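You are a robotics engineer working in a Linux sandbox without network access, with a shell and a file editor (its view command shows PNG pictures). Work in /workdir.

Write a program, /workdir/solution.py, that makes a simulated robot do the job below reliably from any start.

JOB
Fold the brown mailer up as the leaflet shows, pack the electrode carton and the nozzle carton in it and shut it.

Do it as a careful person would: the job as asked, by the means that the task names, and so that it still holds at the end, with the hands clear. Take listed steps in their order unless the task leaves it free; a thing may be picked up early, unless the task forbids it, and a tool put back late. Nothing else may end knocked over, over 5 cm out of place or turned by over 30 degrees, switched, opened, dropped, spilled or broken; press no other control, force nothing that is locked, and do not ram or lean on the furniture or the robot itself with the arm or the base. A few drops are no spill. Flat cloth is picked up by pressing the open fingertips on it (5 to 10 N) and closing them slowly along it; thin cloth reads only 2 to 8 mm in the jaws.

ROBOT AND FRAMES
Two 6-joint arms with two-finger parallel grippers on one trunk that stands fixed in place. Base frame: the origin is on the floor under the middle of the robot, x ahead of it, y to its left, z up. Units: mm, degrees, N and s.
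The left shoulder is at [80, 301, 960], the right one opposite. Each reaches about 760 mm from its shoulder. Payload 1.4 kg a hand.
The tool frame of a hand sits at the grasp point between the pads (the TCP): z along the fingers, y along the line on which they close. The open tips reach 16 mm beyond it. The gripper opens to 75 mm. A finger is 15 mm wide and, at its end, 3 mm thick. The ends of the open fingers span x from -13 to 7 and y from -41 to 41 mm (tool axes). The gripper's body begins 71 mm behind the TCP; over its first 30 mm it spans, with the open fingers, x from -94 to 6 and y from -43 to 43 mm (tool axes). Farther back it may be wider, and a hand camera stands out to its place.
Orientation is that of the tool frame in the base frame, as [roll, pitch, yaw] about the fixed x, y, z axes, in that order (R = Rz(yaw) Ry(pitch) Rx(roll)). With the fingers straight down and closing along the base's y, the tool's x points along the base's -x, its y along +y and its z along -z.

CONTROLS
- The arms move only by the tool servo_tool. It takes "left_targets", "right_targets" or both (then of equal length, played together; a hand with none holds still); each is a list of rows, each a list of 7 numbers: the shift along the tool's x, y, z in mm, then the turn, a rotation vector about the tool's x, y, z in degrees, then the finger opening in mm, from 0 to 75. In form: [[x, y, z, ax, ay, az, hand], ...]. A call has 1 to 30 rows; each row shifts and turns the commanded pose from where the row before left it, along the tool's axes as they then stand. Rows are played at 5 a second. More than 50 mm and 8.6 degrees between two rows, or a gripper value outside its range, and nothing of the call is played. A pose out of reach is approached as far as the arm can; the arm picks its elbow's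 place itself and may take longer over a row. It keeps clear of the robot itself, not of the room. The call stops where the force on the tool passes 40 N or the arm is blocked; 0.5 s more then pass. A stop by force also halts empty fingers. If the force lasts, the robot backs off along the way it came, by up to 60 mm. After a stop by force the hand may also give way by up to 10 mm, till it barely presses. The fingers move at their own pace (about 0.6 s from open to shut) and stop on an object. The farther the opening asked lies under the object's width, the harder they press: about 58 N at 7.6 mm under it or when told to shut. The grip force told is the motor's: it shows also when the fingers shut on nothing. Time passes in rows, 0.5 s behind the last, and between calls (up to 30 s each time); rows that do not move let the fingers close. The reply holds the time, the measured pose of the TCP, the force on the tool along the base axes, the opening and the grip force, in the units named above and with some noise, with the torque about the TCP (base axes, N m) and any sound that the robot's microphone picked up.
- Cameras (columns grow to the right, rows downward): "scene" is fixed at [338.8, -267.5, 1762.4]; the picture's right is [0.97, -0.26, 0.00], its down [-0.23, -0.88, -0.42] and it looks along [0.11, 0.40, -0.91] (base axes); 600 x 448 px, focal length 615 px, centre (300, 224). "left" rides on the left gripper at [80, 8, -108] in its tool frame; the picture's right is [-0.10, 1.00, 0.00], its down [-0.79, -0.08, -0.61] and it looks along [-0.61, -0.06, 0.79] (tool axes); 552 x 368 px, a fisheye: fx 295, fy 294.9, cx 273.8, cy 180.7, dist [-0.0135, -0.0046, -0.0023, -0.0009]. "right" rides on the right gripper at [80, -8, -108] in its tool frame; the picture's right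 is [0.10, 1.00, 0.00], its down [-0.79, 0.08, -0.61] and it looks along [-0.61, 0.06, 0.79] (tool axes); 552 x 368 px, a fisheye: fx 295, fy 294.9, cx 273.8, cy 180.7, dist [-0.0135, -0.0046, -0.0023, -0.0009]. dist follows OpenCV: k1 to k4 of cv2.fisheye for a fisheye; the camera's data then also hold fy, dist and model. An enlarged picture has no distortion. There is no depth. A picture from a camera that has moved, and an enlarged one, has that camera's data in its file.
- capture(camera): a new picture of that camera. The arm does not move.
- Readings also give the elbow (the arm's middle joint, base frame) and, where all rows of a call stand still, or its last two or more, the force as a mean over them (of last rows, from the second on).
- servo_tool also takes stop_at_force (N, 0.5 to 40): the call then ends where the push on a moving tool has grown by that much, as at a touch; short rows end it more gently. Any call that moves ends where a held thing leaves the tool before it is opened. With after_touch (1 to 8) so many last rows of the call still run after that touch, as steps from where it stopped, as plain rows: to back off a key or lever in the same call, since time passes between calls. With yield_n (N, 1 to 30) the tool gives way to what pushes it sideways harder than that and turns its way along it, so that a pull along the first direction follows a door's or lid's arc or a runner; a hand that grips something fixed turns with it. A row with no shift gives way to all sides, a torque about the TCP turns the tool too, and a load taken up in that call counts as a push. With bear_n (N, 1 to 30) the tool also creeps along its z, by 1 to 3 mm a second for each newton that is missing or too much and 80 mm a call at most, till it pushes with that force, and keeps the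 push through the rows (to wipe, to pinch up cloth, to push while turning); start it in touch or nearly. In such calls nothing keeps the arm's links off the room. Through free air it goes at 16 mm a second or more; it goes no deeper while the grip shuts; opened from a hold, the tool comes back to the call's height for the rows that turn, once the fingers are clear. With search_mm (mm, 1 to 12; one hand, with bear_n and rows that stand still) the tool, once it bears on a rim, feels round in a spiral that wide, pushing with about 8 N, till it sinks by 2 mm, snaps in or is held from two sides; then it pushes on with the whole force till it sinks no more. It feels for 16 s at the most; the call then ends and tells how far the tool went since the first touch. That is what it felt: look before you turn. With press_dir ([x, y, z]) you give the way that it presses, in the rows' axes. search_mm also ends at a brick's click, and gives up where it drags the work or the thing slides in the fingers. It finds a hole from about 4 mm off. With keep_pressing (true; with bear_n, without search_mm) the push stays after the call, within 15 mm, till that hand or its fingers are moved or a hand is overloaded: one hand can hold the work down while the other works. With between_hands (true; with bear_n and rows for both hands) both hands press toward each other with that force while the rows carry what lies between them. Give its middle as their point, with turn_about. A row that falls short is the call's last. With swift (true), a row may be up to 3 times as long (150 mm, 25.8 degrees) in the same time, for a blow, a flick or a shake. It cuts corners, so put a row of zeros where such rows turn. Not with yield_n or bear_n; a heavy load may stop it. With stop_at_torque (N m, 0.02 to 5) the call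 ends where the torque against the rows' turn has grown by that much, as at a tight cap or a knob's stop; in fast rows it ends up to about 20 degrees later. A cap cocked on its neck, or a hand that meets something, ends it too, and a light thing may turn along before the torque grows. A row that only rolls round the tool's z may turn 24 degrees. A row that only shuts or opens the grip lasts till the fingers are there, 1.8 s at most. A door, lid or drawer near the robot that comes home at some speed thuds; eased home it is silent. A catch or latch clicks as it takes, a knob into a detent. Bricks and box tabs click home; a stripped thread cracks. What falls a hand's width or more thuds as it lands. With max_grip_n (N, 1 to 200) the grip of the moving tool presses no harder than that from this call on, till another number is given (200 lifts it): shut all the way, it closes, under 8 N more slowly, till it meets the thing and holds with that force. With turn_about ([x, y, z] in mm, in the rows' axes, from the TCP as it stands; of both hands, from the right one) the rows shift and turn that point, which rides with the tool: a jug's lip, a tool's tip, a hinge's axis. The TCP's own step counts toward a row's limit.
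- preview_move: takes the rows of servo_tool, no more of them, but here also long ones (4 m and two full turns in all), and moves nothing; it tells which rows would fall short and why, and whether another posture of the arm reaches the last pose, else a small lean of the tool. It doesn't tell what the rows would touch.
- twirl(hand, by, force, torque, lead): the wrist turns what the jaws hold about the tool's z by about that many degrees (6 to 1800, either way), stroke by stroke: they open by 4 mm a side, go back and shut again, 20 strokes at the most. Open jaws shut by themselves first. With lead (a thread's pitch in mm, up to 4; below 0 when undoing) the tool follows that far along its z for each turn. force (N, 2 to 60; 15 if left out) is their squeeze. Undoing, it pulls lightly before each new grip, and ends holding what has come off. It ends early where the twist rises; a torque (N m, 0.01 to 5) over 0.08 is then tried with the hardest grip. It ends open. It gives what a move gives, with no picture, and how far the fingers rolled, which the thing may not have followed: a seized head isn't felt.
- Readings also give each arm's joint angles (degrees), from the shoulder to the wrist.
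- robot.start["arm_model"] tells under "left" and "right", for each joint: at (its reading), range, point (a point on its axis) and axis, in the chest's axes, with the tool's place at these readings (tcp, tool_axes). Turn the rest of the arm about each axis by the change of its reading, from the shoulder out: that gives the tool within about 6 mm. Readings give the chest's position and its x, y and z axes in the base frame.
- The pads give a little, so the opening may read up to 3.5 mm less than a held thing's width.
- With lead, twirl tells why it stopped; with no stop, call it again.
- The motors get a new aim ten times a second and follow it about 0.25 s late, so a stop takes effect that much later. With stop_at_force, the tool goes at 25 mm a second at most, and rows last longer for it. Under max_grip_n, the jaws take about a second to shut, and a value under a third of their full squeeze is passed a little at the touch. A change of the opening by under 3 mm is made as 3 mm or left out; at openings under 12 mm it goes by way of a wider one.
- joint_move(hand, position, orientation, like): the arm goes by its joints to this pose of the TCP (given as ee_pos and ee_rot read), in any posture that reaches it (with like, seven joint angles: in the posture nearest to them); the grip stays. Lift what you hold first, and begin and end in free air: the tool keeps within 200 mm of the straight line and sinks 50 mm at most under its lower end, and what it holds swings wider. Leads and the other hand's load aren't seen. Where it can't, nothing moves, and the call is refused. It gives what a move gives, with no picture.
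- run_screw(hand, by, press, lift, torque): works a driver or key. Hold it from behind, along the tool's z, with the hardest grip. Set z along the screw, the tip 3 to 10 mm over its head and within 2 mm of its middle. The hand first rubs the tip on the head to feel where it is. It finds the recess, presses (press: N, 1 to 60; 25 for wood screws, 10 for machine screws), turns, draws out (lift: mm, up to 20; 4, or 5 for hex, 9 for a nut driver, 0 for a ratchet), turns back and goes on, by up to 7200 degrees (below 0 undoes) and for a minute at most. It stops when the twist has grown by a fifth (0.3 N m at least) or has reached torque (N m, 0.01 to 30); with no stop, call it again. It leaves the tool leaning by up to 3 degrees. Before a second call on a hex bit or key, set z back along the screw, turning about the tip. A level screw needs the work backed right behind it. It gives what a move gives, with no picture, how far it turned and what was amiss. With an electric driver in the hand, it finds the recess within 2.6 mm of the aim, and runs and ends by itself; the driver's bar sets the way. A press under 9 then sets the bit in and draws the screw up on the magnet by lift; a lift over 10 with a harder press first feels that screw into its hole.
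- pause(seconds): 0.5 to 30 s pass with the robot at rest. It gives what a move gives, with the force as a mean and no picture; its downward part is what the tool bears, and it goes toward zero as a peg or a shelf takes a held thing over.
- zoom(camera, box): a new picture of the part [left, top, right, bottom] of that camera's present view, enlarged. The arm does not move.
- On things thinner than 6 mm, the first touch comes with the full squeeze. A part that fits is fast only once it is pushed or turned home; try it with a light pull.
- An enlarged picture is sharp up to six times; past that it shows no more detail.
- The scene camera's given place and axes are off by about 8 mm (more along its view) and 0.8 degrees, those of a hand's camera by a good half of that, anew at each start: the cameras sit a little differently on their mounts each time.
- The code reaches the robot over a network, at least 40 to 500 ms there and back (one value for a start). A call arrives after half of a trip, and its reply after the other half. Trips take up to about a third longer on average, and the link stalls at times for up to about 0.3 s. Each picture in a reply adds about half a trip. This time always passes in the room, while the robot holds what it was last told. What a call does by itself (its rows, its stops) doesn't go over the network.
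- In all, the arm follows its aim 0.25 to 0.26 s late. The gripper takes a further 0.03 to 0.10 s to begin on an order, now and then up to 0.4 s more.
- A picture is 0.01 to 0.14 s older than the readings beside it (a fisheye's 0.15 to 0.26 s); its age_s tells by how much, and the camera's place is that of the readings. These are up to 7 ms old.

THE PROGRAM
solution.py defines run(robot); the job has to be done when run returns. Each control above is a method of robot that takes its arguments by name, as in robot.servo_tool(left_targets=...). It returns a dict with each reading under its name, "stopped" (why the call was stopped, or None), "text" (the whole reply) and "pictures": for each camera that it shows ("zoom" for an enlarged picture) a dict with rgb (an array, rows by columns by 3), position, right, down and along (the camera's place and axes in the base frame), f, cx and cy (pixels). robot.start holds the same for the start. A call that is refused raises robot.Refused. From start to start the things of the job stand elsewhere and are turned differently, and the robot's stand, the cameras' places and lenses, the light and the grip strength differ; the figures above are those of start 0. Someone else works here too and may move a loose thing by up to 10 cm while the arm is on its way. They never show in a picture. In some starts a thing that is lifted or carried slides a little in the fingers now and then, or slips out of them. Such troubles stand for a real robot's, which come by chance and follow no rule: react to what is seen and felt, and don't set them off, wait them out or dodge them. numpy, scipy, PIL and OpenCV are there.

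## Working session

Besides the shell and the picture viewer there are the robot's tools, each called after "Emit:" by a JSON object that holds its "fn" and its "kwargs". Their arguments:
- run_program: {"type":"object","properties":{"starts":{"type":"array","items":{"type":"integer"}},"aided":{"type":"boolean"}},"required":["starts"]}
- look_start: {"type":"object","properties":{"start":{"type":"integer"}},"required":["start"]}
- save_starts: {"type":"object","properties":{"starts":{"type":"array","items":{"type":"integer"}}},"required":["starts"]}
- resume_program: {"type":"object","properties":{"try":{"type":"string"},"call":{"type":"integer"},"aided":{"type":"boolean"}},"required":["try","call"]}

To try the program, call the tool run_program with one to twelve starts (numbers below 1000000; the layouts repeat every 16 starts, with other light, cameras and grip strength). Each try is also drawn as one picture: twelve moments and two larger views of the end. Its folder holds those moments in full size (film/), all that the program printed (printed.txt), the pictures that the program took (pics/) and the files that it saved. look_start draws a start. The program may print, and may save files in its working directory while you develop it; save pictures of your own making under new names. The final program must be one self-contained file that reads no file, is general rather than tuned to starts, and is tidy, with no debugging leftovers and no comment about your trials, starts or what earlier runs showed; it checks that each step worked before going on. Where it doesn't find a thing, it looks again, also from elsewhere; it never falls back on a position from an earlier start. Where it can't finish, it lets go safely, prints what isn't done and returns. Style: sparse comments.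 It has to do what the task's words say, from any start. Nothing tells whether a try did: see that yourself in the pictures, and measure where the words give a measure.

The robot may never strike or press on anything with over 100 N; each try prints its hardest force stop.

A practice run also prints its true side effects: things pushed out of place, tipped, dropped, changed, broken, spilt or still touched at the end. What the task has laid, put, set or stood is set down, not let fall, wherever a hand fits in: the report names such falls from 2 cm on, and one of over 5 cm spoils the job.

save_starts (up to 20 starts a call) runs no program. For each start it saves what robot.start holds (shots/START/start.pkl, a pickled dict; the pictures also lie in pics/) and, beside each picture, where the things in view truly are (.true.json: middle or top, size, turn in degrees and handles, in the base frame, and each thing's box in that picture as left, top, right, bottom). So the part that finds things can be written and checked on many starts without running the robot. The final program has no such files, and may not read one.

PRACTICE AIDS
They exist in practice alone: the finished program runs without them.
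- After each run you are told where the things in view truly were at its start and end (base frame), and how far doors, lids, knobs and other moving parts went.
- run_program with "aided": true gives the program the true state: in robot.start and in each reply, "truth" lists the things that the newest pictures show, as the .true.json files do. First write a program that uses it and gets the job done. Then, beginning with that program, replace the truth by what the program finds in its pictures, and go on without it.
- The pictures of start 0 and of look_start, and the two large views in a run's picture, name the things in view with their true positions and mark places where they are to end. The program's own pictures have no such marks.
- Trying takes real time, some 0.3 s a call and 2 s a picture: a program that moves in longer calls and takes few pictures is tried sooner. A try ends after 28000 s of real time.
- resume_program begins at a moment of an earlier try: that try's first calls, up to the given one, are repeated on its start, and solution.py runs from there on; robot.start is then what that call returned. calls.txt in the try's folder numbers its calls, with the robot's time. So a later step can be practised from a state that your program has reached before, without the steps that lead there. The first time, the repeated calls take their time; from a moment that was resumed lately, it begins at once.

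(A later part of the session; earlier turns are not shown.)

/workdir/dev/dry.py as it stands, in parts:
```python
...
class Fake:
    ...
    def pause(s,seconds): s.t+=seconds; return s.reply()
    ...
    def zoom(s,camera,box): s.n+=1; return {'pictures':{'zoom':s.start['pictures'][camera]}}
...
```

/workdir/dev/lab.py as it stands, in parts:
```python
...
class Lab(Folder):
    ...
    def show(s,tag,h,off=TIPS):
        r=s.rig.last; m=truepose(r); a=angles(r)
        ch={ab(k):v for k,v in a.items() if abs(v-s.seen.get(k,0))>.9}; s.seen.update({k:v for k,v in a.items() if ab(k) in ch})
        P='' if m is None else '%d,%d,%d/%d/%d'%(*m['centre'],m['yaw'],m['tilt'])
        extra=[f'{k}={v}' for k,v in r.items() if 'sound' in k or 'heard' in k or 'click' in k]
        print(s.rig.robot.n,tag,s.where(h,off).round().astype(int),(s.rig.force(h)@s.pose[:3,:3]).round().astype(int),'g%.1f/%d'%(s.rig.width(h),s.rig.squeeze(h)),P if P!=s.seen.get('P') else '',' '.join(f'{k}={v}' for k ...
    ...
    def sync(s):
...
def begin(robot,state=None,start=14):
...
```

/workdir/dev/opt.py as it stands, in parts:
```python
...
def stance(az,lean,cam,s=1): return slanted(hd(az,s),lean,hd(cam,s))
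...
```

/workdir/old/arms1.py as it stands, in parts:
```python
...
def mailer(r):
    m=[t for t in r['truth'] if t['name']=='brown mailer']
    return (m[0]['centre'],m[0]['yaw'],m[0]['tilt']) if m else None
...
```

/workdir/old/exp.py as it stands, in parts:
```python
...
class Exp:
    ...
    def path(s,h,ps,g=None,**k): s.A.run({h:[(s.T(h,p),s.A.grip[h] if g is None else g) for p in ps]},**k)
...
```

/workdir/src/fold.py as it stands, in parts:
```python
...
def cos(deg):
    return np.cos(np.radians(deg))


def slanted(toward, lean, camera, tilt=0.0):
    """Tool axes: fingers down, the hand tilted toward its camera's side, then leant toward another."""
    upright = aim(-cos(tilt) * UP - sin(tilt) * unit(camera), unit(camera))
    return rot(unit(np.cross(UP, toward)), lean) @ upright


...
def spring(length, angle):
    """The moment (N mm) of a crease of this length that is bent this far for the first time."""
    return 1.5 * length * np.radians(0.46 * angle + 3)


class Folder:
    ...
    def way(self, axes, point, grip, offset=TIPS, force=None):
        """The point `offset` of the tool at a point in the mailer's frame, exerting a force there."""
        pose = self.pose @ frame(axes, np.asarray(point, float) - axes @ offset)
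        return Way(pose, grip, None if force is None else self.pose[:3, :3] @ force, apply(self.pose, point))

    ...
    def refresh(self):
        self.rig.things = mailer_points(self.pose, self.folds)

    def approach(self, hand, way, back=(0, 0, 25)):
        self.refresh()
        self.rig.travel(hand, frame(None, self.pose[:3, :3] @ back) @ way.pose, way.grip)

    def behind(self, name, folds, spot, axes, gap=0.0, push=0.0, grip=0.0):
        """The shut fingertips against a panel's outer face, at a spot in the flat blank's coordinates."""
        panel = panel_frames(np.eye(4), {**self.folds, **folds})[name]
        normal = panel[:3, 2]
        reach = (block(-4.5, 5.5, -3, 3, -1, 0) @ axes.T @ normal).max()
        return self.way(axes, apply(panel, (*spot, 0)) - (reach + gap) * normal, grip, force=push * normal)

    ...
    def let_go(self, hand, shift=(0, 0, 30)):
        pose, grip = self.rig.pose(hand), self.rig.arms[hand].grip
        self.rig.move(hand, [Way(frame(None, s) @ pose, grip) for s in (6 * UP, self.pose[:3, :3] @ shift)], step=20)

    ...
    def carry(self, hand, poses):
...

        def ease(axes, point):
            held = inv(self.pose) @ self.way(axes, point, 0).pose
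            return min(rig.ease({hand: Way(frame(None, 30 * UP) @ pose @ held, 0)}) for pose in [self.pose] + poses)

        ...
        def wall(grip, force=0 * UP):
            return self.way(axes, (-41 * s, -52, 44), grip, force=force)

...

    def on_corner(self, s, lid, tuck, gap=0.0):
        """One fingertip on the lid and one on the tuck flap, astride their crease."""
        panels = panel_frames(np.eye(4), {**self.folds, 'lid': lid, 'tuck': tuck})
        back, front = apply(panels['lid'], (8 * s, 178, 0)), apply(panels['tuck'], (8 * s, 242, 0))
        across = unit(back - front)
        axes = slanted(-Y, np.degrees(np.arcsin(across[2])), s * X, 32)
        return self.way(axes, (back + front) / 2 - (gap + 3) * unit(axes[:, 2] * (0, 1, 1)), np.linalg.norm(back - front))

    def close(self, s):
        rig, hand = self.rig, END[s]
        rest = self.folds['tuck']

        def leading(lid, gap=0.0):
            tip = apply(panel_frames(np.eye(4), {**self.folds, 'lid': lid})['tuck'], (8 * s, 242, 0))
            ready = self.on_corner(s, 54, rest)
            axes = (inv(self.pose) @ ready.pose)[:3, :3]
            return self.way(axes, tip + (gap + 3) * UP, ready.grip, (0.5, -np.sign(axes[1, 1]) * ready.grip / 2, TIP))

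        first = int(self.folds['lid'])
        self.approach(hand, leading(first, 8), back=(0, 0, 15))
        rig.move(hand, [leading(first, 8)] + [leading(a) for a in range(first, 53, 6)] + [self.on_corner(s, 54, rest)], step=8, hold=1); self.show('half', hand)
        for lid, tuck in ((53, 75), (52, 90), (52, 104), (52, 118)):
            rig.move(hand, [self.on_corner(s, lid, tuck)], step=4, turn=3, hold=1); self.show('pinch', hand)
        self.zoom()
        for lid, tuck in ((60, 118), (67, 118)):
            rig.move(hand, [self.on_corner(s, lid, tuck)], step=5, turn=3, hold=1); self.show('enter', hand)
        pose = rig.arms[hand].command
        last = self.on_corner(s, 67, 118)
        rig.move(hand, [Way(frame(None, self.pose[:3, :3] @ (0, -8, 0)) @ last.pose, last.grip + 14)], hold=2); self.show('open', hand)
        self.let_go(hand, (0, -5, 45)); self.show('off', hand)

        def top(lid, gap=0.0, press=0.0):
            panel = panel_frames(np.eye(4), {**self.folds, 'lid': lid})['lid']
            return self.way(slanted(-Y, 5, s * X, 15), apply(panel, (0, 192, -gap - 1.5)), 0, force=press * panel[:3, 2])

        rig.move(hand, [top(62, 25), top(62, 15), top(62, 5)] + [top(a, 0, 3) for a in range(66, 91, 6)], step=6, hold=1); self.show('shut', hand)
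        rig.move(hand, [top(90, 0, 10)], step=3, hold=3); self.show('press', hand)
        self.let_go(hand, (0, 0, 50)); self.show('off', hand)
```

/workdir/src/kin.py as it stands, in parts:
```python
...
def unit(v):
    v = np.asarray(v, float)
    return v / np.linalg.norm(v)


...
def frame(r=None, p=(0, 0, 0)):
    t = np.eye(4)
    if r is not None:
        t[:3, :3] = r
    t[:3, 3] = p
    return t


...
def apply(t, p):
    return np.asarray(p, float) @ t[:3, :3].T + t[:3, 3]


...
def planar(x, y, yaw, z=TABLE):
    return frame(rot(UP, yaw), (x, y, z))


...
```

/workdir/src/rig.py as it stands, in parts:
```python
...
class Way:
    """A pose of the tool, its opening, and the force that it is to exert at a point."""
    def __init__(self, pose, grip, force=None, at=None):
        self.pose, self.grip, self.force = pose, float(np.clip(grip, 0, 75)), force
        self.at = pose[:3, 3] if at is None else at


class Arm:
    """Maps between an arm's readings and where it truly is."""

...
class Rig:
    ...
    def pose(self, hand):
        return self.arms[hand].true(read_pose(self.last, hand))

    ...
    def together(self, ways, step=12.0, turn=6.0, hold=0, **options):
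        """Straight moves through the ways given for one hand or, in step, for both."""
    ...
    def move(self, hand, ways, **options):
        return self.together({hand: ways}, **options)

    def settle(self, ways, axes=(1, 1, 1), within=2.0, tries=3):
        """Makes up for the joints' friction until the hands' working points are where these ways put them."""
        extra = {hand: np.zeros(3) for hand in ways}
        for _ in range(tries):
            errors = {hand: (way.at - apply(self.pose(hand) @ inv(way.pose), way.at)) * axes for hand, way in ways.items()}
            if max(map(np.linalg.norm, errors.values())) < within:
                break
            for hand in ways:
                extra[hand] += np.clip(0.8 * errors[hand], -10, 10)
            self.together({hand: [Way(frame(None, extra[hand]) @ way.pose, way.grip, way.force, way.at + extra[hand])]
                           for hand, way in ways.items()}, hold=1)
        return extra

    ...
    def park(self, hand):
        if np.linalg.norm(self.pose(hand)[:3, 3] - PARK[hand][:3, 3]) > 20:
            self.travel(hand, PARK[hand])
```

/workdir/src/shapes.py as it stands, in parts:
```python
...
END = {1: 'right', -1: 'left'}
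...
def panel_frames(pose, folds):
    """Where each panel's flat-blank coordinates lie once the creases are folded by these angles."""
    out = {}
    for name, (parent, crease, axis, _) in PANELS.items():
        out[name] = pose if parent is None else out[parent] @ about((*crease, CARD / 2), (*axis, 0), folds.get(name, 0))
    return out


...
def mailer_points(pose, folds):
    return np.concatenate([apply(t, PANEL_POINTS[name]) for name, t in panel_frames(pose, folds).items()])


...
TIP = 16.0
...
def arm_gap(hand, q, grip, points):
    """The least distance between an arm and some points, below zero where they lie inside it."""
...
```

```bash
cd /workdir; cat > solution.py <<'E'
import sys; sys.path.insert(0,'/workdir/dev')
from lab import *
def run(robot):
    J=begin(robot,(59,289)); rig=J.rig; L,R=HANDS
    J.folds.update(lid=4,tuck=52,back=90)
    J.close(1); rig.park(R); J.sync(); rig.robot.pause(seconds=10); J.sync(); J.show('end',R)
E
python3 dev/dry.py 14
```

```text
Traceback (most recent call last):
  File "/workdir/dev/dry.py", line 47, in <module>
    os.chdir('/tmp'); f=Fake(int(sys.argv[1])); t=time.time(); m.run(f); print('calls',f.n,'time',round(f.t),'cpu',round(time.time()-t))
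                                                               ~~~~~^^^
  File "/workdir/solution.py", line 6, in run
    J.close(1); rig.park(R); J.sync(); rig.robot.pause(seconds=10); J.sync(); J.show('end',R)
    ~~~~~~~^^^
  File "/workdir/src/fold.py", line 435, in close
    self.approach(hand, leading(first, 8), back=(0, 0, 15))
    ~~~~~~~~~~~~~^^^^^^^^^^^^^^^^^^^^^^^^^^^^^^^^^^^^^^^^^^
  File "/workdir/src/fold.py", line 55, in approach
    self.rig.travel(hand, frame(None, self.pose[:3, :3] @ back) @ way.pose, way.grip)
    ~~~~~~~~~~~~~~~^^^^^^^^^^^^^^^^^^^^^^^^^^^^^^^^^^^^^^^^^^^^^^^^^^^^^^^^^^^^^^^^^^
  File "/workdir/src/rig.py", line 179, in travel
    raise Trouble(f'the {hand} hand cannot reach {pose[:3, 3].round()}')
rig.Trouble: the right hand cannot reach [463. -10. 953.]
```

```bash
cd /workdir; cat > /tmp/t.py <<'E'
import sys; sys.path.insert(0,'/workdir/dev')
from lab import *
import dry
J=begin(dry.Fake(14),(59,289)); J.folds.update(lid=4,tuck=52,back=90)
print(J.folds)
for lid,tuck in ((54,52),(53,75),(52,90),(52,118),(67,118)):
    w=J.on_corner(1,lid,tuck); ax=(inv(J.pose)@w.pose)[:3,:3]
    print(lid,tuck,w.grip,apply(inv(J.pose),w.at),ax[:,2],ik('right',w.pose))
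for lid in (4,15,30,45,54):
  tip=apply(panel_frames(np.eye(4),{**J.folds,'lid':lid})['tuck'],(8,242,0))
  print('lid',lid,tip)
  for lean in (-20,0,15,30):
    for tilt in (20,32,45,60):
        w=J.way(slanted(-Y,lean,X,tilt),tip+(0,0,20),50)
        q,m=ik('right',w.pose); print('   ',lean,tilt,q.round(),round(m))
E
python3 /tmp/t.py | head -60
```

```text
{'left outer': 89.5, 'right outer': 89.5, 'right top': 94.7, 'left top': 94.7, 'right front ear': 89.5, 'left back ear': 88.4, 'right inner': 84.6, 'left inner': 84.5, 'left front ear': 89.4, 'right back ear': 89.4, 'back': 90, 'front': 88.6, 'left wing': 88, 'lid': 4, 'tuck': 52, 'right wing': 88}
54 52 58.83793240351391 [  8.  -31.2 109.2] [-0.5 -0.1 -0.8] (array([ 34.1,  35. ,  87.1,  46.1,  58.6, -49.6]), np.float64(41.927402499330825))
53 75 52.60089806566523 [  8.  -28.4 104.8] [-0.5  0.  -0.8] (array([ 36.5,  28.1,  99.2,  32. ,  65.1, -49. ]), np.float64(56.023933283065816))
52 90 47.37615433949869 [  8.  -25.2 103.1] [-0.5  0.1 -0.8] (array([ 38. ,  24.8, 105.6,  23.7,  69.3, -49.2]), np.float64(64.25394806958117))
52 118 35.5339386963498 [  8.  -19.   99.4] [-0.5  0.3 -0.8] (array([ 41.5,  19.8, 118.5,   5.5,  78.7, -50.9]), np.float64(56.48906603001501))
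67 118 35.53393869634981 [  8.  -26.8  79.8] [-0.5  0.5 -0.7] (array([ 47.2,  20. , 133.9, -20.5,  90.3, -53.6]), np.float64(41.145456954027))
lid 4 [  8.   18.8 178.9]
    -20 20 [ 32.  66.  14. 106.  63. -55.] -55
    -20 32 [ 29.  65.  14. 101.  53. -55.] -23
    -20 45 [ 25.  46.  53.  74.  42. -53.] 14
    -20 60 [ 21.  36.  78.  48.  30. -46.] 28
    0 20 [ 37.  43.  51.  74.  74. -52.] 14
    0 32 [ 33.  34.  68.  59.  64. -53.] 29
    0 45 [ 28.  27.  83.  44.  52. -53.] 44
    0 60 [ 24.  23.  98.  24.  37. -49.] 35
    15 20 [ 41.  28.  77.  51.  84. -51.] 37
    15 32 [ 36.  21.  90.  38.  73. -53.] 50
    15 45 [ 31.  17. 101.  25.  59. -54.] 57
    15 60 [ 26.  15. 111.   8.  44. -53.] 42
    30 20 [ 45.  18.  97.  30.  95. -52.] 58
    30 32 [ 40.  13. 107.  18.  82. -56.] 62
    30 45 [ 35.  10. 116.   6.  68. -58.] 59
    30 60 [ 28.  10. 123.  -9.  50. -58.] 48
lid 15 [  8.   -3.3 170.5]
    -20 20 [ 34.  66.  14. 106.  62. -54.] -33
    -20 32 [ 30.  51.  42.  86.  53. -54.] 2
    -20 45 [ 26.  40.  66.  66.  42. -52.] 22
    -20 60 [ 22.  31.  87.  41.  30. -44.] 28
    0 20 [ 38.  37.  63.  68.  74. -50.] 20
    0 32 [ 34.  29.  78.  54.  64. -51.] 34
    0 45 [ 30.  23.  92.  39.  52. -51.] 49
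    0 60 [ 25.  19. 106.  19.  38. -47.] 36
    15 20 [ 43.  24.  85.  47.  85. -49.] 41
    15 32 [ 38.  18.  97.  34.  74. -51.] 54
    15 45 [ 33.  13. 107.  21.  60. -53.] 58
    15 60 [ 27.  12. 118.   3.  45. -51.] 43
    30 20 [ 47.  16. 102.  27.  96. -50.] 61
    30 32 [ 43.  10. 113.  15.  84. -54.] 62
    30 45 [ 37.   7. 122.   3.  69. -56.] 53
    30 60 [ 30.   8. 129. -13.  51. -57.] 46
lid 30 [  8.  -30.1 152.5]
    -20 20 [ 36.  54.  40.  91.  62. -52.] -3
    -20 32 [ 32.  42.  62.  73.  53. -51.] 15
    -20 45 [ 28.  34.  80.  56.  42. -49.] 32
    -20 60 [ 24.  27.  99.  32.  31. -42.] 29
    0 20 [ 41.  31.  76.  60.  75. -48.] 28
    0 32 [ 37.  24.  89.  46.  65. -49.] 42
    0 45 [ 32.  19. 102.  32.  53. -49.] 51
    0 60 [ 27.  16. 115.  12.  39. -45.] 37
    15 20 [ 45.  20.  94.  41.  86. -47.] 47
    15 32 [ 41.  14. 106.  28.  75. -49.] 60
    15 45 [ 35.  10. 116.  15.  62. -51.] 59
    15 60 [ 29.   9. 126.  -4.  46. -49.] 44
    30 20 [ 50.  13. 110.  23.  98. -48.] 65
    30 32 [ 46.   7. 120.  10.  86. -52.] 55
    30 45 [ 40.   4. 129.  -3.  71. -54.] 46
    30 60 [ 32.   6. 137. -20.  53. -55.] 38
lid 45 [  8.  -51.3 128.2]
    -20 20 [ 37.  46.  59.  78.  62. -50.] 10
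    -20 32 [ 33.  38.  75.  64.  53. -50.] 24
```

```bash
cd /workdir; python3 - <<'E'
s=open('src/fold.py').read()
old=s[s.index("        def leading(lid, gap=0.0):"):s.index("        first = int(self.folds['lid'])")]
new='''        def leading(lid, gap=0.0):
            tip = apply(panel_frames(np.eye(4), {**self.folds, 'lid': lid, 'tuck': rest + 5 * (not gap)})['tuck'], (8 * s, 242, 0))
            axes, grip = slanted(-Y, np.interp(lid, (0, 54), (8, -7)), s * X, 32), self.on_corner(s, 54, rest + 5).grip
            return self.way(axes, tip + (gap + 3) * UP, grip, (0.5, -np.sign(axes[1, 1]) * grip / 2, TIP))

'''
s=s.replace(old,new).replace("+ [self.on_corner(s, 54, rest)], step=8","+ [self.on_corner(s, 54, rest + 5)], step=8")
open('src/fold.py','w').write(s)
E
python3 dev/dry.py 14
```

```text
DRY: {'tuck': -9}
291 half [  8 -31 108] [0 0 0] g61.7/0  
DRY: {'tuck': -9}
292 pinch [  8 -28 105] [0 0 0] g56.6/0  
DRY: {'tuck': -9}
293 pinch [  8 -25 103] [0 0 0] g51.4/0  
DRY: {'tuck': -6}
294 pinch [  8 -22 101] [0 0 0] g45.8/0  
DRY: {'tuck': 3}
295 pinch [  8 -19  99] [0 0 0] g39.5/0  
297 enter [  8 -24  89] [0 0 0] g39.5/0  
298 enter [  8 -27  80] [0 0 0] g39.5/0  
299 open [  8 -35  80] [0 0 0] g53.5/0  
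300 off [  8 -40 125] [0 0 0] g53.5/0  
DRY: {'tuck': -7}
301 shut [  0 -31  63] [0 0 0] g0.0/0  
DRY: {'tuck': 0}
302 press [  0 -31  63] [0 0 0] g0.0/0  
DRY: {'tuck': -3}
303 off [  0 -31 113] [0 0 0] g0.0/0  
307 end [ 446 -144  214] [0 0 0] g0.0/0  
calls 20 time 43 cpu 1
```

Emit:
{"fn": "resume_program", "kwargs": {"try": "059_start14", "call": 289, "aided": true}}

```text
start 14: the program ran to its end; ended at 681 s after 18 calls; force stops 0; side effects: none; picture: runs/060_start14/film.png
truly, at the start (base frame, mm): brown mailer middle [374.0, 60.0, 741.0], turned -86.0 degrees; electrode carton middle [340.0, 415.0, 748.0], turned 61.0 degrees; brown mailer inside top [378.0, 61.0, 743.0], turned -86.0 degrees; nozzle carton middle [440.0, -198.0, 748.0], turned 62.0 degrees; brown mailer left wall top middle [362.0, 211.0, 741.0], turned to -0.0 degrees (shut 90.0, open 0.0); brown mailer left outer wall middle [365.0, 178.0, 741.0], turned to -0.0 degrees (shut 90.0, open 0.0); brown mailer right front ear middle [303.0, -53.0, 741.0], turned to -0.0 degrees (shut 90.0, open 0.0); brown mailer left inner wall middle [360.0, 243.0, 741.0], turned to -0.0 degrees (shut 90.0, open 0.0); brown mailer left front ear middle [286.0, 161.0, 741.0], turned to -0.0 degrees (shut 90.0, open 0.0); brown mailer left back ear middle [445.0, 174.0, 741.0], turned to 0.0 degrees (shut 90.0, open 0.0); brown mailer front wall middle [293.0, 54.0, 741.0], turned to 0.0 degrees (shut 90.0, open 0.0); brown mailer right outer wall middle [383.0, -57.0, 741.0], turned to -0.0 degrees (shut 90.0, open 0.0); brown mailer right wall top middle [385.0, -90.0, 741.0], turned to -0.0 degrees (shut 90.0, open 0.0); brown mailer right inner wall middle [388.0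, -122.0, 741.0], turned to -0.0 degrees (shut 90.0, open 0.0); brown mailer back wall middle [455.0, 67.0, 741.0], turned to -0.0 degrees (shut 90.0, open 0.0); brown mailer left lid wing middle [526.0, 171.0, 741.0], turned to 0.0 degrees (shut 90.0, open 0.0)
truly, at the end (base frame, mm): brown mailer middle [451.0, 10.0, 741.0], turned -90.0 degrees; electrode carton middle [427.0, 7.0, 751.0], turned -86.0 degrees; brown mailer inside top [455.0, 10.0, 743.0], turned -90.0 degrees; nozzle carton middle [473.0, 7.0, 751.0], turned 90.0 degrees; brown mailer left lid wing middle [453.0, 88.0, 824.0], turned to 87.4 degrees (shut 90.0, open 0.0); brown mailer left wall top middle [451.0, 95.0, 800.0], turned to 94.0 degrees (shut 90.0, open 0.0); brown mailer left outer wall middle [451.0, 98.0, 771.0], turned to 89.5 degrees (shut 90.0, open 0.0); brown mailer right lid wing middle [452.0, -68.0, 824.0], turned to 87.7 degrees (shut 90.0, open 0.0); brown mailer right wall top middle [451.0, -75.0, 800.0], turned to 93.9 degrees (shut 90.0, open 0.0); brown mailer left inner wall middle [451.0, 91.0, 771.0], turned to 85.3 degrees (shut 90.0, open 0.0); brown mailer right outer wall middle [451.0, -79.0, 771.0], turned to 89.5 degrees (shut 90.0, open 0.0)
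truly, parts that move: brown mailer left wall top turns from 90 (shut) to 0 (open) degrees: -0 at the start, -0 to 94.7 on the way, 94 at the end; brown mailer left outer wall turns from 90 (shut) to 0 (open) degrees: -0 at the start, -0 to 89.6 on the way, 89.5 at the end; brown mailer right front ear turns from 90 (shut) to 0 (open) degrees: -0 at the start, -0 to -0 on the way, -0 at the end; brown mailer left inner wall turns from 90 (shut) to 0 (open) degrees: -0 at the start, -0 to 85.3 on the way, 85.3 at the end; brown mailer left front ear turns from 90 (shut) to 0 (open) degrees: -0 at the start, -0 to -0 on the way, -0 at the end; brown mailer left back ear turns from 90 (shut) to 0 (open) degrees: 0 at the start, 0 to 0 on the way, 0 at the end; brown mailer front wall turns from 90 (shut) to 0 (open) degrees: 0 at the start, 0 to 90.2 on the way, 90.1 at the end; brown mailer right outer wall turns from 90 (shut) to 0 (open) degrees: -0 at the start, -0 to 89.6 on the way, 89.5 at the end
291 half [  8 -28 114] [0 1 2] g58.1/0  tuck=61.5 lid=48.5 Lwing=87.9 back=91.3
292 pinch [  8 -30 110] [-1  2  2] g52.9/0  tuck=68.5 lid=50.9 Rinner=84.9
293 pinch [  8 -29 108] [-1  1  3] g47.0/0 414,7,741/-90/0 tuck=74.6 lid=52.7 Rtop=94.3 Linner=84.9
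294 pinch [  7 -26 104] [-1  0  1] g42.1/0 419,7,741/-90/0 tuck=78.7 lid=54.6
295 pinch [  8 -22 103] [-1  1  2] g35.4/0 427,8,741/-88/0 tuck=76.4 lid=58.8
297 enter [  8 -26  93] [0 0 1] g35.4/0 428,8,741/-88/0 tuck=75.3 lid=65.7
298 enter [  7 -27  85] [ 0 -2  2] g35.1/0 431,8,741/-88/0 lid=70.3
299 open [  6 -32  86] [0 1 0] g49.1/0  tuck=66.3
300 off [  6 -35 137] [ 0  0 -2] g49.1/0  tuck=56.2 lid=46.4
301 shut [  2 -33  66] [ 0 -1  2] g0.0/45 451,10,741/-90/0 tuck=65.5 lid=71.7
302 press [  7 -38  58] [ 1 -2  1] g0.0/45  tuck=68.0
303 off [  7 -37 112] [-1  2 -1] g0.0/45  tuck=56.5 lid=50.0
307 end [ 453 -175  217] [-1  1  0] g0.0/45
```

View /workdir/runs/060_start14/film.png

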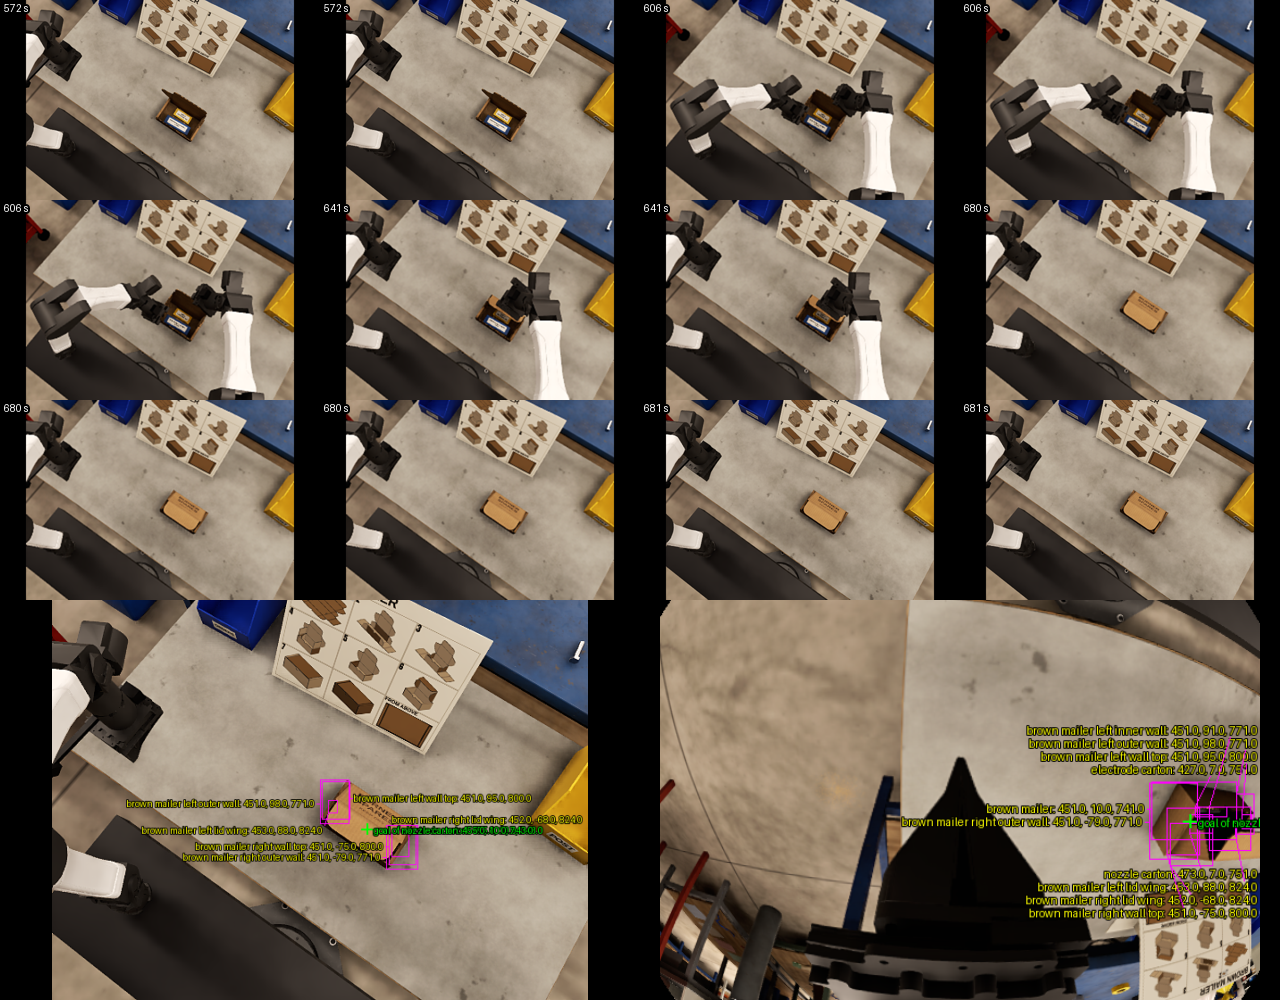

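```bash
cd /workdir; ls runs/060_start14 runs/060_start14/pics runs/060_start14/film; cat dev/hist.py; python3 dev/hist.py 60 | tail -30
```

```text
runs/060_start14:
calls.txt
film
film.png
pics
printed.txt
solution.py
states.pkl

runs/060_start14/film:
00_572s.png
01_572s.png
02_606s.png
03_606s.png
04_606s.png
05_641s.png
06_641s.png
07_680s.png
08_680s.png
09_680s.png
10_681s.png
11_681s.png

runs/060_start14/pics:
354_zoom.json
354_zoom.png
362_zoom.json
362_zoom.png
371_zoom.json
371_zoom.png
374_zoom.json
374_zoom.png
import sys,pickle; sys.path.insert(0,'/workdir/dev')
from lab import *
fh=open(glob.glob(f'/workdir/runs/{int(sys.argv[1]):03d}*')[0]+'/states.pkl','rb'); seen={}
while True:
    try: d=pickle.load(fh)
    except EOFError: break
    a=angles(d['last']); ch={ab(k):v for k,v in a.items() if abs(v-seen.get(k,-99))>.5}; seen.update({k:v for k,v in a.items() if ab(k) in ch})
    print(d['n'],round(d['last']['t']),d['last'].get('heard') or '',ch)
290 641  {'tuck': 52.2, 'lid': 4.2, 'Rwing': 87.6, 'Lwing': 86.9, 'Rtop': 94.5, 'back': 90.3, 'Ltop': 94.5, 'Rinner': 84.8, 'Router': 89.6, 'front': 90.2, 'Linner': 84.7, 'Louter': 89.6}
291 646  {'tuck': 61.5, 'lid': 48.5, 'Lwing': 87.9, 'back': 91.3}
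292 648  {'tuck': 68.5, 'lid': 50.9}
293 649  {'tuck': 74.6, 'lid': 52.7}
294 650  {'tuck': 78.7, 'lid': 54.6}
295 652  {'tuck': 76.4, 'lid': 58.8, 'Rwing': 88.2}
296 652  {}
297 653  {'tuck': 75.3, 'lid': 65.7}
298 655  {'tuck': 74.5, 'lid': 70.3, 'Lwing': 88.5}
299 656  {'tuck': 66.3, 'lid': 69.6}
300 657  {'tuck': 56.2, 'lid': 46.4, 'Lwing': 87.9}
301 662  {'tuck': 65.5, 'lid': 71.7, 'Rtop': 93.9, 'Rinner': 85.4, 'Lwing': 88.5, 'Linner': 85.3}
302 664  {'tuck': 68.0, 'lid': 71.0}
303 666  {'tuck': 56.5, 'lid': 50.0}
304 670  {'Lwing': 87.4}
305 670  {}
306 680  {}
307 670  {}
```

```bash
cd /workdir; python3 - <<'E'
s=open('src/fold.py').read()
s=s[:s.index("    def on_corner(")]
s+='''    def close(self, s):
        """One hand backs the mailer while the other's fingertips curl the tuck flap and lead it inside the front wall."""
        rig, hand, backer = self.rig, END[s], END[-s]
        lid, rest = self.folds['lid'], self.folds['tuck']

        def at(lid, tuck, gap=0.0):
            axes = slanted(-Y, np.interp(lid + tuck, (110, 180), (10, 28)), s * X, 32)
            load = np.clip((tuck - rest) / (102 - rest), 0, 1) * spring(146, max(tuck, 102)) / 28
            return self.behind('tuck', {'lid': lid, 'tuck': tuck}, (0, 238), axes, gap, load)

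        def backing(way, gap=0.0):
            push = max(0, way.force @ self.pose[:3, 1])
            return self.behind('back', {'back': 90}, (0, 94), slanted(Y, 22, -s * X, 38), gap, push)

        def both(path):
            ways = [at(*step) for step in path]
            return {hand: ways, backer: [backing(way) for way in ways]}

        first = at(lid, rest, 8)
        self.approach(backer, backing(first, 12), back=(0, 10, 10))
        self.approach(hand, first, back=(0, 0, 15))
        rig.together({hand: [first], backer: [backing(first, 3)]}, step=8)
        rig.together(both([(a, rest + 4) for a in np.linspace(lid, 48, 9)]), step=8, hold=1); self.show('half', hand); self.show('half', backer)
        for tuck in (75, 90, 104, 116):
            rig.together(both([(48, tuck - 7), (48, tuck)]), step=5, hold=1); self.show('curl', hand)
        self.show('curl', backer); self.zoom()
        for lid, tuck in ((56, 116), (63, 114), (69, 110)):
            rig.together(both([(lid, tuck)]), step=5, hold=1); self.show('enter', hand)
        rig.together({hand: [Way(at(69, 100, gap).pose, 0) for gap in (0, 14)],
                      backer: [backing(first, gap) for gap in (2, 14)]}, step=6, hold=1); self.show('free', hand)
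        self.folds.update(lid=69, tuck=104)
        self.let_go(backer, (-30 * s, 10, 40)); self.show('off', hand)
        self.let_go(hand, (0, -5, 60)); self.show('off', hand)
        self.press_lid(s)

    def press_lid(self, s):
        rig, hand = self.rig, END[s]

        def top(lid, gap=0.0, press=0.0):
            return self.behind('lid', {'back': 90, 'lid': lid}, (0, 195), slanted(-Y, 5, s * X, 15), gap, press)

        rig.move(hand, [top(62, 25), top(62, 15), top(62, 5)] + [top(a, 0, 3) for a in range(66, 91, 6)], step=6, hold=1); self.show('shut', hand)
        rig.move(hand, [top(90, 0, 10)], step=3, hold=3); self.show('press', hand)
        self.let_go(hand, (0, 0, 50)); self.show('off', hand)
'''
open('src/fold.py','w').write(s)
E
sed -i 's/J.close(1); rig.park(R);/J.close(1); rig.park(R); rig.park(L);/' solution.py; python3 dev/dry.py 14
```

```text
Traceback (most recent call last):
  File "/workdir/dev/dry.py", line 47, in <module>
    os.chdir('/tmp'); f=Fake(int(sys.argv[1])); t=time.time(); m.run(f); print('calls',f.n,'time',round(f.t),'cpu',round(time.time()-t))
                                                               ~~~~~^^^
  File "/workdir/solution.py", line 6, in run
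    J.close(1); rig.park(R); rig.park(L); J.sync(); rig.robot.pause(seconds=10); J.sync(); J.show('end',R)
    ~~~~~~~^^^
  File "/workdir/src/fold.py", line 435, in close
    self.approach(backer, backing(first, 12), back=(0, 10, 10))
    ~~~~~~~~~~~~~^^^^^^^^^^^^^^^^^^^^^^^^^^^^^^^^^^^^^^^^^^^^^^
  File "/workdir/src/fold.py", line 55, in approach
    self.rig.travel(hand, frame(None, self.pose[:3, :3] @ back) @ way.pose, way.grip)
    ~~~~~~~~~~~~~~~^^^^^^^^^^^^^^^^^^^^^^^^^^^^^^^^^^^^^^^^^^^^^^^^^^^^^^^^^^^^^^^^^^
  File "/workdir/src/rig.py", line 179, in travel
    raise Trouble(f'the {hand} hand cannot reach {pose[:3, 3].round()}')
rig.Trouble: the left hand cannot reach [497.  15. 806.]
```

```bash
cd /workdir; cat dev/opt.py; cat > /tmp/t.py <<'E'
import sys; sys.path.insert(0,'/workdir/dev')
from lab import *
import dry
J=begin(dry.Fake(14),(59,289)); J.folds.update(lid=4,tuck=52,back=90)
for X0 in (412,380,350):
  J.pose=planar(X0,0,-90); J.refresh()
  res=[]
  P0=mailer_points(J.pose,J.folds); P0=P0[P0[:,2]>TABLE+62]
  def R(lid,tuck): return J.behind('tuck', {'lid': lid, 'tuck': tuck}, (0, 238), slanted(-Y, np.interp(lid + tuck, (110, 180), (10, 28)), X, 32))
  Rs=[R(4,52),R(48,56),R(48,116),R(69,110)]
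  print(X0,[round(J.rig.ease({'right':w})) for w in Rs])
  for az in range(90,200,10):
    for lean in (20,30,40,50,60):
      for cam in range(150,290,10):
        w=J.behind('back',{'back':90},(0,94),stance(az,lean,cam),3)
        q,m=ik('left',w.pose)
        if m<8: continue
        m2=ik('left',frame(None,(20,0,15))@w.pose)[1]
        g=arm_gap('left',q,0,P0)
        e=min(J.rig.ease({'left':w,'right':r}) for r in Rs[:2])
        res.append((min(g*3,e,m*2,m2*2),az,lean,cam,round(g),round(e),round(m),round(m2)))
  res.sort(reverse=True)
  for r in res[:8]: print(r)
E
python3 /tmp/t.py
```

```text
import sys; sys.path.insert(0,'/workdir/src')
from fold import *
from scipy.optimize import minimize
np.set_printoptions(precision=0,suppress=True,linewidth=170)
FINE={name: level(fill(p[3], 4.0), CARD / 2) for name, p in PANELS.items()}
J=Folder(None); J.pose=np.eye(4)
def hd(az,s=1): return np.array([s*cos(az),sin(az),0])
def stance(az,lean,cam,s=1): return slanted(hd(az,s),lean,hd(cam,s))
def cloud(M,folds): return np.concatenate([apply(t,FINE[k]) for k,t in panel_frames(M,folds).items()])
def gaps(hand,M,T,grip,pts,other=None,skip=14):
    W=M@T; q,m=ik(hand,W)
    if m<0: return np.array([m-30,0,0,0,0.])
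    d=np.min([np.linalg.norm(pts-apply(W,(0.5,k*grip/2,TIP)),axis=1) for k in (1,-1)],0)
    return np.array([m,arm_gap(hand,q,grip,SHELF),height_over_table(hand,q,grip),arm_gap(hand,q,grip,pts[(d>skip)&(d<260)])-1.5,50 if other is None else arm_gap(hand,q,grip,other)])
WEIGHT=np.array([.6,.3,1.5,1.5,.5])
def search(score,lo,hi,n=300,top=3,fev=200,seed=0):
    rng=np.random.default_rng(seed); V=sorted(rng.uniform(lo,hi,(n,len(lo))),key=lambda v:-score(v)[0])[:top]
    R=[minimize(lambda v:-score(v)[0],v,method='Nelder-Mead',options=dict(maxfev=fev,initial_simplex=v+np.r_[[np.zeros(len(lo))],10*np.eye(len(lo))])) for v in V]
    for r in sorted(R,key=lambda r:r.fun): print('  ',r.x,'%.1f'%-r.fun,score(r.x)[1])
412 [50, 50, 50, 50]
(np.float64(28.99439211006615), 170, 60, 280, 10, 50, 29, 20)
(np.float64(27.32500322808749), 170, 60, 270, 9, 50, 29, 19)
(np.float64(23.63705300106349), 170, 60, 260, 8, 50, 29, 19)
(np.float64(22.378477002872003), 170, 50, 270, 7, 32, 29, 16)
(np.float64(20.92207090896664), 170, 50, 260, 7, 33, 29, 15)
(np.float64(19.267166649321684), 170, 60, 250, 6, 47, 29, 19)
(np.float64(16.61543093839935), 170, 50, 250, 6, 32, 29, 15)
(np.float64(14.704605975495895), 170, 40, 250, 6, 28, 24, 7)
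380 [50, 50, 50, 50]
(np.float64(28.995755194775267), 170, 60, 280, 10, 50, 29, 29)
(np.float64(27.326337353172526), 170, 60, 270, 9, 50, 29, 29)
(np.float64(23.63731627228737), 170, 60, 260, 8, 50, 29, 29)
(np.float64(22.378546605961187), 170, 50, 270, 7, 32, 39, 35)
(np.float64(22.061673229351754), 160, 50, 230, 8, 28, 26, 11)
(np.float64(21.64604153139071), 160, 60, 220, 7, 40, 28, 13)
(np.float64(20.92335603364836), 170, 50, 260, 7, 33, 39, 35)
(np.float64(19.53914032598567), 160, 50, 270, 7, 30, 25, 10)
350 [50, 50, 50, 19]
(np.float64(37.96763398934007), 160, 60, 280, 13, 50, 28, 28)
(np.float64(35.60310314128222), 160, 60, 270, 12, 50, 28, 28)
(np.float64(32.23929680114988), 160, 60, 260, 11, 50, 28, 28)
(np.float64(29.103183230649417), 160, 60, 230, 10, 46, 28, 28)
(np.float64(28.99676146110443), 170, 60, 280, 10, 50, 29, 29)
(np.float64(28.35123630189419), 160, 60, 250, 9, 50, 28, 28)
(np.float64(27.327299635059756), 170, 60, 270, 9, 50, 29, 29)
(np.float64(27.152402881307466), 160, 60, 240, 9, 48, 28, 28)
```

```bash
cd /workdir; python3 - <<'E'
s=open('src/fold.py').read()
s=s.replace("slanted(Y, 22, -s * X, 38), gap, push)","stance(168, 60, 275, s), gap, push)").replace("backing(first, 12), back=(0, 10, 10))","backing(first, 12), back=(-15 * s, 3, 10))")
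open('src/fold.py','w').write(s)
E
python3 dev/dry.py 14
```

```text
DRY: {'back': 4, 'tuck': 2}
293 half [  0 -51 125] [0 0 0] g0.0/0  
293 half [ 0 59 44] [0 0 0] g0.0/0  
DRY: {'back': 4}
294 curl [  0 -49 116] [0 0 0] g0.0/0  
DRY: {'back': 4}
295 curl [  0 -46 110] [0 0 0] g0.0/0  
DRY: {'back': 4}
296 curl [  0 -41 105] [0 0 0] g0.0/0  
DRY: {'back': 4}
297 curl [  0 -36 102] [0 0 0] g0.0/0  
297 curl [ 0 59 44] [0 0 0] g0.0/0  
DRY: {'back': 4}
299 enter [  0 -41  89] [0 0 0] g0.0/0  
DRY: {'back': 4}
300 enter [  0 -45  78] [0 0 0] g0.0/0  
DRY: {'back': 4}
301 enter [  0 -48  68] [0 0 0] g0.0/0  
302 free [  0 -67  72] [0 0 0] g0.0/0  
303 off [  0 -67  72] [0 0 0] g0.0/0  
304 off [  0 -72 132] [0 0 0] g0.0/0  
DRY: {'tuck': -5, 'lid': -4}
305 shut [  0 -34  63] [0 0 0] g0.0/0  
DRY: {'lid': -4, 'tuck': -5}
306 press [  0 -34  63] [0 0 0] g0.0/0  
DRY: {'lid': -2, 'tuck': -2}
307 off [  0 -34 113] [0 0 0] g0.0/0  
312 end [ 446 -143  214] [0 0 0] g0.0/0  
calls 25 time 55 cpu 2
```

Emit:
{"fn": "resume_program", "kwargs": {"try": "059_start14", "call": 289, "aided": true}}

```text
start 14: the program ran to its end; ended at 695 s after 23 calls; force stops 0; side effects: none; picture: runs/061_start14/film.png
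truly, at the start (base frame, mm): brown mailer middle [374.0, 60.0, 741.0], turned -86.0 degrees; electrode carton middle [340.0, 415.0, 748.0], turned 61.0 degrees; brown mailer inside top [378.0, 61.0, 743.0], turned -86.0 degrees; nozzle carton middle [440.0, -198.0, 748.0], turned 62.0 degrees; brown mailer left wall top middle [362.0, 211.0, 741.0], turned to -0.0 degrees (shut 90.0, open 0.0); brown mailer left outer wall middle [365.0, 178.0, 741.0], turned to -0.0 degrees (shut 90.0, open 0.0); brown mailer right front ear middle [303.0, -53.0, 741.0], turned to -0.0 degrees (shut 90.0, open 0.0); brown mailer left inner wall middle [360.0, 243.0, 741.0], turned to -0.0 degrees (shut 90.0, open 0.0); brown mailer left front ear middle [286.0, 161.0, 741.0], turned to -0.0 degrees (shut 90.0, open 0.0); brown mailer left back ear middle [445.0, 174.0, 741.0], turned to 0.0 degrees (shut 90.0, open 0.0); brown mailer front wall middle [293.0, 54.0, 741.0], turned to 0.0 degrees (shut 90.0, open 0.0); brown mailer right outer wall middle [383.0, -57.0, 741.0], turned to -0.0 degrees (shut 90.0, open 0.0); brown mailer right wall top middle [385.0, -90.0, 741.0], turned to -0.0 degrees (shut 90.0, open 0.0); brown mailer right inner wall middle [388.0, -122.0, 741.0], turned to -0.0 degrees (shut 90.0, open 0.0); brown mailer back wall middle [455.0, 67.0, 741.0], turned to -0.0 degrees (shut 90.0, open 0.0); brown mailer left lid wing middle [526.0, 171.0, 741.0], turned to 0.0 degrees (shut 90.0, open 0.0)
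truly, at the end (base frame, mm): brown mailer middle [407.0, 6.0, 741.0], turned -89.0 degrees; electrode carton middle [385.0, 3.0, 751.0], turned -85.0 degrees; brown mailer inside top [411.0, 6.0, 743.0], turned -89.0 degrees; nozzle carton middle [432.0, 4.0, 751.0], turned 92.0 degrees; brown mailer left lid wing middle [428.0, 85.0, 847.0], turned to 86.8 degrees (shut 90.0, open 0.0); brown mailer left wall top middle [405.0, 91.0, 800.0], turned to 94.3 degrees (shut 90.0, open 0.0); brown mailer right lid wing middle [432.0, -71.0, 847.0], turned to 87.5 degrees (shut 90.0, open 0.0); brown mailer left outer wall middle [405.0, 95.0, 771.0], turned to 89.5 degrees (shut 90.0, open 0.0); brown mailer right wall top middle [408.0, -79.0, 800.0], turned to 94.3 degrees (shut 90.0, open 0.0); brown mailer left inner wall middle [405.0, 88.0, 771.0], turned to 84.9 degrees (shut 90.0, open 0.0); brown mailer right outer wall middle [409.0, -82.0, 771.0], turned to 89.5 degrees (shut 90.0, open 0.0); brown mailer right inner wall middle [408.0, -75.0, 771.0], turned to 85.0 degrees (shut 90.0, open 0.0)
truly, parts that move: brown mailer left wall top turns from 90 (shut) to 0 (open) degrees: -0 at the start, -0 to 94.5 on the way, 94.3 at the end; brown mailer left outer wall turns from 90 (shut) to 0 (open) degrees: -0 at the start, -0 to 89.6 on the way, 89.5 at the end; brown mailer right front ear turns from 90 (shut) to 0 (open) degrees: -0 at the start, -0 to -0 on the way, -0 at the end; brown mailer left inner wall turns from 90 (shut) to 0 (open) degrees: -0 at the start, -0 to 84.9 on the way, 84.9 at the end; brown mailer left front ear turns from 90 (shut) to 0 (open) degrees: -0 at the start, -0 to -0 on the way, -0 at the end; brown mailer left back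 ear turns from 90 (shut) to 0 (open) degrees: 0 at the start, 0 to 0 on the way, 0 at the end; brown mailer front wall turns from 90 (shut) to 0 (open) degrees: 0 at the start, 0 to 90.2 on the way, 90.1 at the end; brown mailer right outer wall turns from 90 (shut) to 0 (open) degrees: -0 at the start, -0 to 89.6 on the way, 89.5 at the end
293 half [  1 -46 131] [0 2 1] g0.0/44  tuck=62.6 back=91.3 lid=42.0
293 half [ 1 59 46] [ 0 -1  0] g0.0/40  
294 curl [  2 -47 121] [0 0 3] g0.0/44  tuck=74.7 lid=45.1
295 curl [  3 -43 114] [-1  0  3] g0.0/45  tuck=87.0 lid=46.2 Lwing=87.9
296 curl [  3 -37 110] [ 0 -3  4] g0.0/45  tuck=102.8
297 curl [  1 -25 112] [ 1 -3  3] g0.0/44 411,7,741/-90/0 tuck=119.5 lid=27.8 Lwing=86.9
297 curl [ 2 54 45] [-2  0  1] g0.0/40  
299 enter [  0 -24 106] [ 0 -1  2] g0.0/45  tuck=125.1
300 enter [  1 -25  95] [0 1 1] g0.0/44 407,6,741/-89/0 tuck=67.1 lid=13.8 Rinner=84.9
301 enter [  0 -29  86] [1 0 0] g0.0/45  Linner=84.9
302 free [  1 -66  77] [-2  1  0] g0.0/44 406,6,741/-89/0 
303 off [  1 -66  77] [-1  1 -1] g0.0/44  
304 off [  2 -69 142] [ 0  1 -1] g0.0/45  
305 shut [  4 -37  66] [ 0 -1  2] g0.0/45  tuck=112.2 Rtop=94.3 back=89.1
306 press [  7 -40  59] [-1 -1  3] g0.0/45 407,6,741/-89/0 lid=11.8 tuck=103.8
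307 off [  8 -40 113] [ 0  0 -2] g0.0/44  tuck=66.2 lid=10.1
312 end [ 446 -141  216] [0 1 0] g0.0/45
```

```bash
cd /workdir; python3 - <<'E'
s=open('src/fold.py').read()
a=s.index("    def close(self, s):"); b=s.index("    def press_lid(")
s=s[:a]+'''    def close(self, s):
        """One hand backs the mailer. The other, astride the tuck flap's crease, curls the flap and leads it inside."""
        rig, hand, backer = self.rig, END[s], END[-s]
        lid, rest = self.folds['lid'], self.folds['tuck']

        def at(lid, tuck, gap=0.0, spread=0.0):
            panels = panel_frames(np.eye(4), {'back': 90, 'lid': lid, 'tuck': tuck})
            flap = panels['tuck']
            pad = apply(flap, (0, 243, -gap))
            across = apply(panels['lid'], (0, 176, -3)) - pad
            lean = max(np.degrees(np.arcsin(unit(across)[2])), np.interp(lid, (0, 48), (8, -5)))
            axes, grip = slanted(-Y, lean, s * X, 32), np.linalg.norm(across) + spread
            load = np.clip((tuck - rest) / (102 - rest), 0, 1) * spring(146, max(tuck, 102)) / 33
            drag = (100 - load * (33 + 100 * cos(tuck))) / 100
            force = (load * flap[:3, 2] + drag * flap[:3, 1]) * (not gap)
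            return self.way(axes, pad, grip, (0.5, -np.sign(axes[1, 1]) * grip / 2, TIP - 1), force)

        def backing(way, gap=0.0):
            push = max(0, way.force @ self.pose[:3, 1])
            return self.behind('back', {'back': 90}, (0, 94), stance(168, 60, 275, s), gap, push)

        def both(path):
            ways = [at(*step) for step in path]
            return {hand: ways, backer: [backing(way) for way in ways]}

        first = at(lid, rest, 8)
        self.approach(backer, backing(first, 12), back=(-15 * s, 3, 10))
        self.approach(hand, first, back=(0, 0, 15))
        extra = rig.follow({hand: [first], backer: [backing(first, 3)]}, step=8)
        extra = rig.follow(both([(a, rest + 4) for a in np.linspace(lid, 48, 9)]), extra, step=8); self.show('half', hand); self.show('half', backer)
        for tuck in (72, 88, 102, 114):
            extra = rig.follow(both([(48, tuck - 7), (48, tuck)]), extra, step=5); self.show('curl', hand); print(extra)
        self.show('curl', backer); self.zoom()
        for lid, tuck in ((55, 115), (62, 113), (67, 110)):
            extra = rig.follow(both([(lid, tuck)]), extra, step=5); self.show('enter', hand)
        rig.follow({hand: [at(70, 110, gap, 3) for gap in (5, 12)], backer: [backing(first, gap) for gap in (2, 14)]}, extra, step=6); self.show('free', hand)
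        self.folds.update(lid=69, tuck=104)
        self.let_go(backer, (-30 * s, 10, 25)); self.show('off', hand)
        self.let_go(hand, (0, -10, 55)); self.show('off', hand)
        self.press_lid(s)

'''+s[b:]
open('src/fold.py','w').write(s)
s=open('src/rig.py').read()
a=s.index("    def settle("); b=s.index("    def ease(")
s=s[:a]+'''    def miss(self, hand, way):
        return way.at - apply(self.pose(hand) @ inv(way.pose), way.at)

    def follow(self, ways, extra=None, **options):
        """Moves through ways that are shifted by extra, and returns the shift that would have done better."""
        extra = extra or {hand: np.zeros(3) for hand in ways}
        self.together({hand: [way.shifted(extra[hand]) for way in track] for hand, track in ways.items()}, hold=1, **options)
        return {hand: np.clip(extra[hand] + 0.7 * self.miss(hand, track[-1]), -12, 12) for hand, track in ways.items()}

    def settle(self, ways, axes=(1, 1, 1), within=2.0, tries=3):
        """Makes up for the joints' friction until the hands' working points are where these ways put them."""
        extra = {hand: np.zeros(3) for hand in ways}
        for _ in range(tries):
            errors = {hand: self.miss(hand, way) * axes for hand, way in ways.items()}
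            if max(map(np.linalg.norm, errors.values())) < within:
                break
            for hand in ways:
                extra[hand] += np.clip(0.8 * errors[hand], -10, 10)
            self.together({hand: [way.shifted(extra[hand])] for hand, way in ways.items()}, hold=1)
        return extra

'''+s[b:]
s=s.replace('''        self.at = pose[:3, 3] if at is None else at
''','''        self.at = pose[:3, 3] if at is None else at

    def shifted(self, by):
        return Way(frame(None, by) @ self.pose, self.grip, self.force, self.at + by)
''')
open('src/rig.py','w').write(s)
E
python3 dev/dry.py 14
```

```text
DRY: {'back': 4, 'tuck': -9}
293 half [ -1 -25 117] [0 0 0] g66.0/0  
293 half [ 0 59 44] [0 0 0] g0.0/0  
DRY: {'back': 4, 'tuck': -9}
294 curl [ -1 -24 109] [0 0 0] g61.8/0  
{'right': array([-0., -0., -0.]), 'left': array([-0.,  0., -0.])}
DRY: {'back': 4, 'tuck': -9}
295 curl [ -1 -21 105] [0 0 0] g56.4/0  
{'right': array([-0., -0., -0.]), 'left': array([-0.,  0., -0.])}
DRY: {'back': 4, 'tuck': -9}
296 curl [ -1 -18 102] [0 0 0] g50.8/0  
{'right': array([-0., -0., -0.]), 'left': array([-0.,  0., -0.])}
DRY: {'back': 4, 'tuck': -8}
297 curl [ -1 -14 101] [0 0 0] g45.5/0  
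{'right': array([-0., -0., -0.]), 'left': array([-0.,  0., -0.])}
297 curl [ 0 59 44] [0 0 0] g0.0/0  
DRY: {'back': 4, 'tuck': 1}
299 enter [ -1 -19  92] [0 0 0] g45.1/0  
DRY: {'back': 4}
300 enter [ -1 -23  84] [0 0 0] g46.0/0  
DRY: {'back': 4}
301 enter [ -1 -25  77] [0 0 0] g47.4/0  
302 free [ -1 -31  74] [0 0 0] g60.5/0  
303 off [ -1 -31  74] [0 0 0] g60.5/0  
304 off [ -1 -41 129] [0 0 0] g60.5/0  
DRY: {'lid': -4, 'tuck': -5}
305 shut [  0 -34  63] [0 0 0] g0.0/0  
DRY: {'lid': -4, 'tuck': -5}
306 press [  0 -34  63] [0 0 0] g0.0/0  
DRY: {'lid': -2, 'tuck': -2}
307 off [  0 -34 113] [0 0 0] g0.0/0  
312 end [ 446 -143  214] [0 0 0] g0.0/0  
calls 25 time 53 cpu 2
```

```bash
cd /workdir; sed -i 's/at(70, 110, gap, 3)/at(67, 110, gap, 3)/; s/((55, 115), (62, 113), (67, 110))/((55, 115), (61, 113), (66, 110))/' src/fold.py
```

```text
(no output)
```

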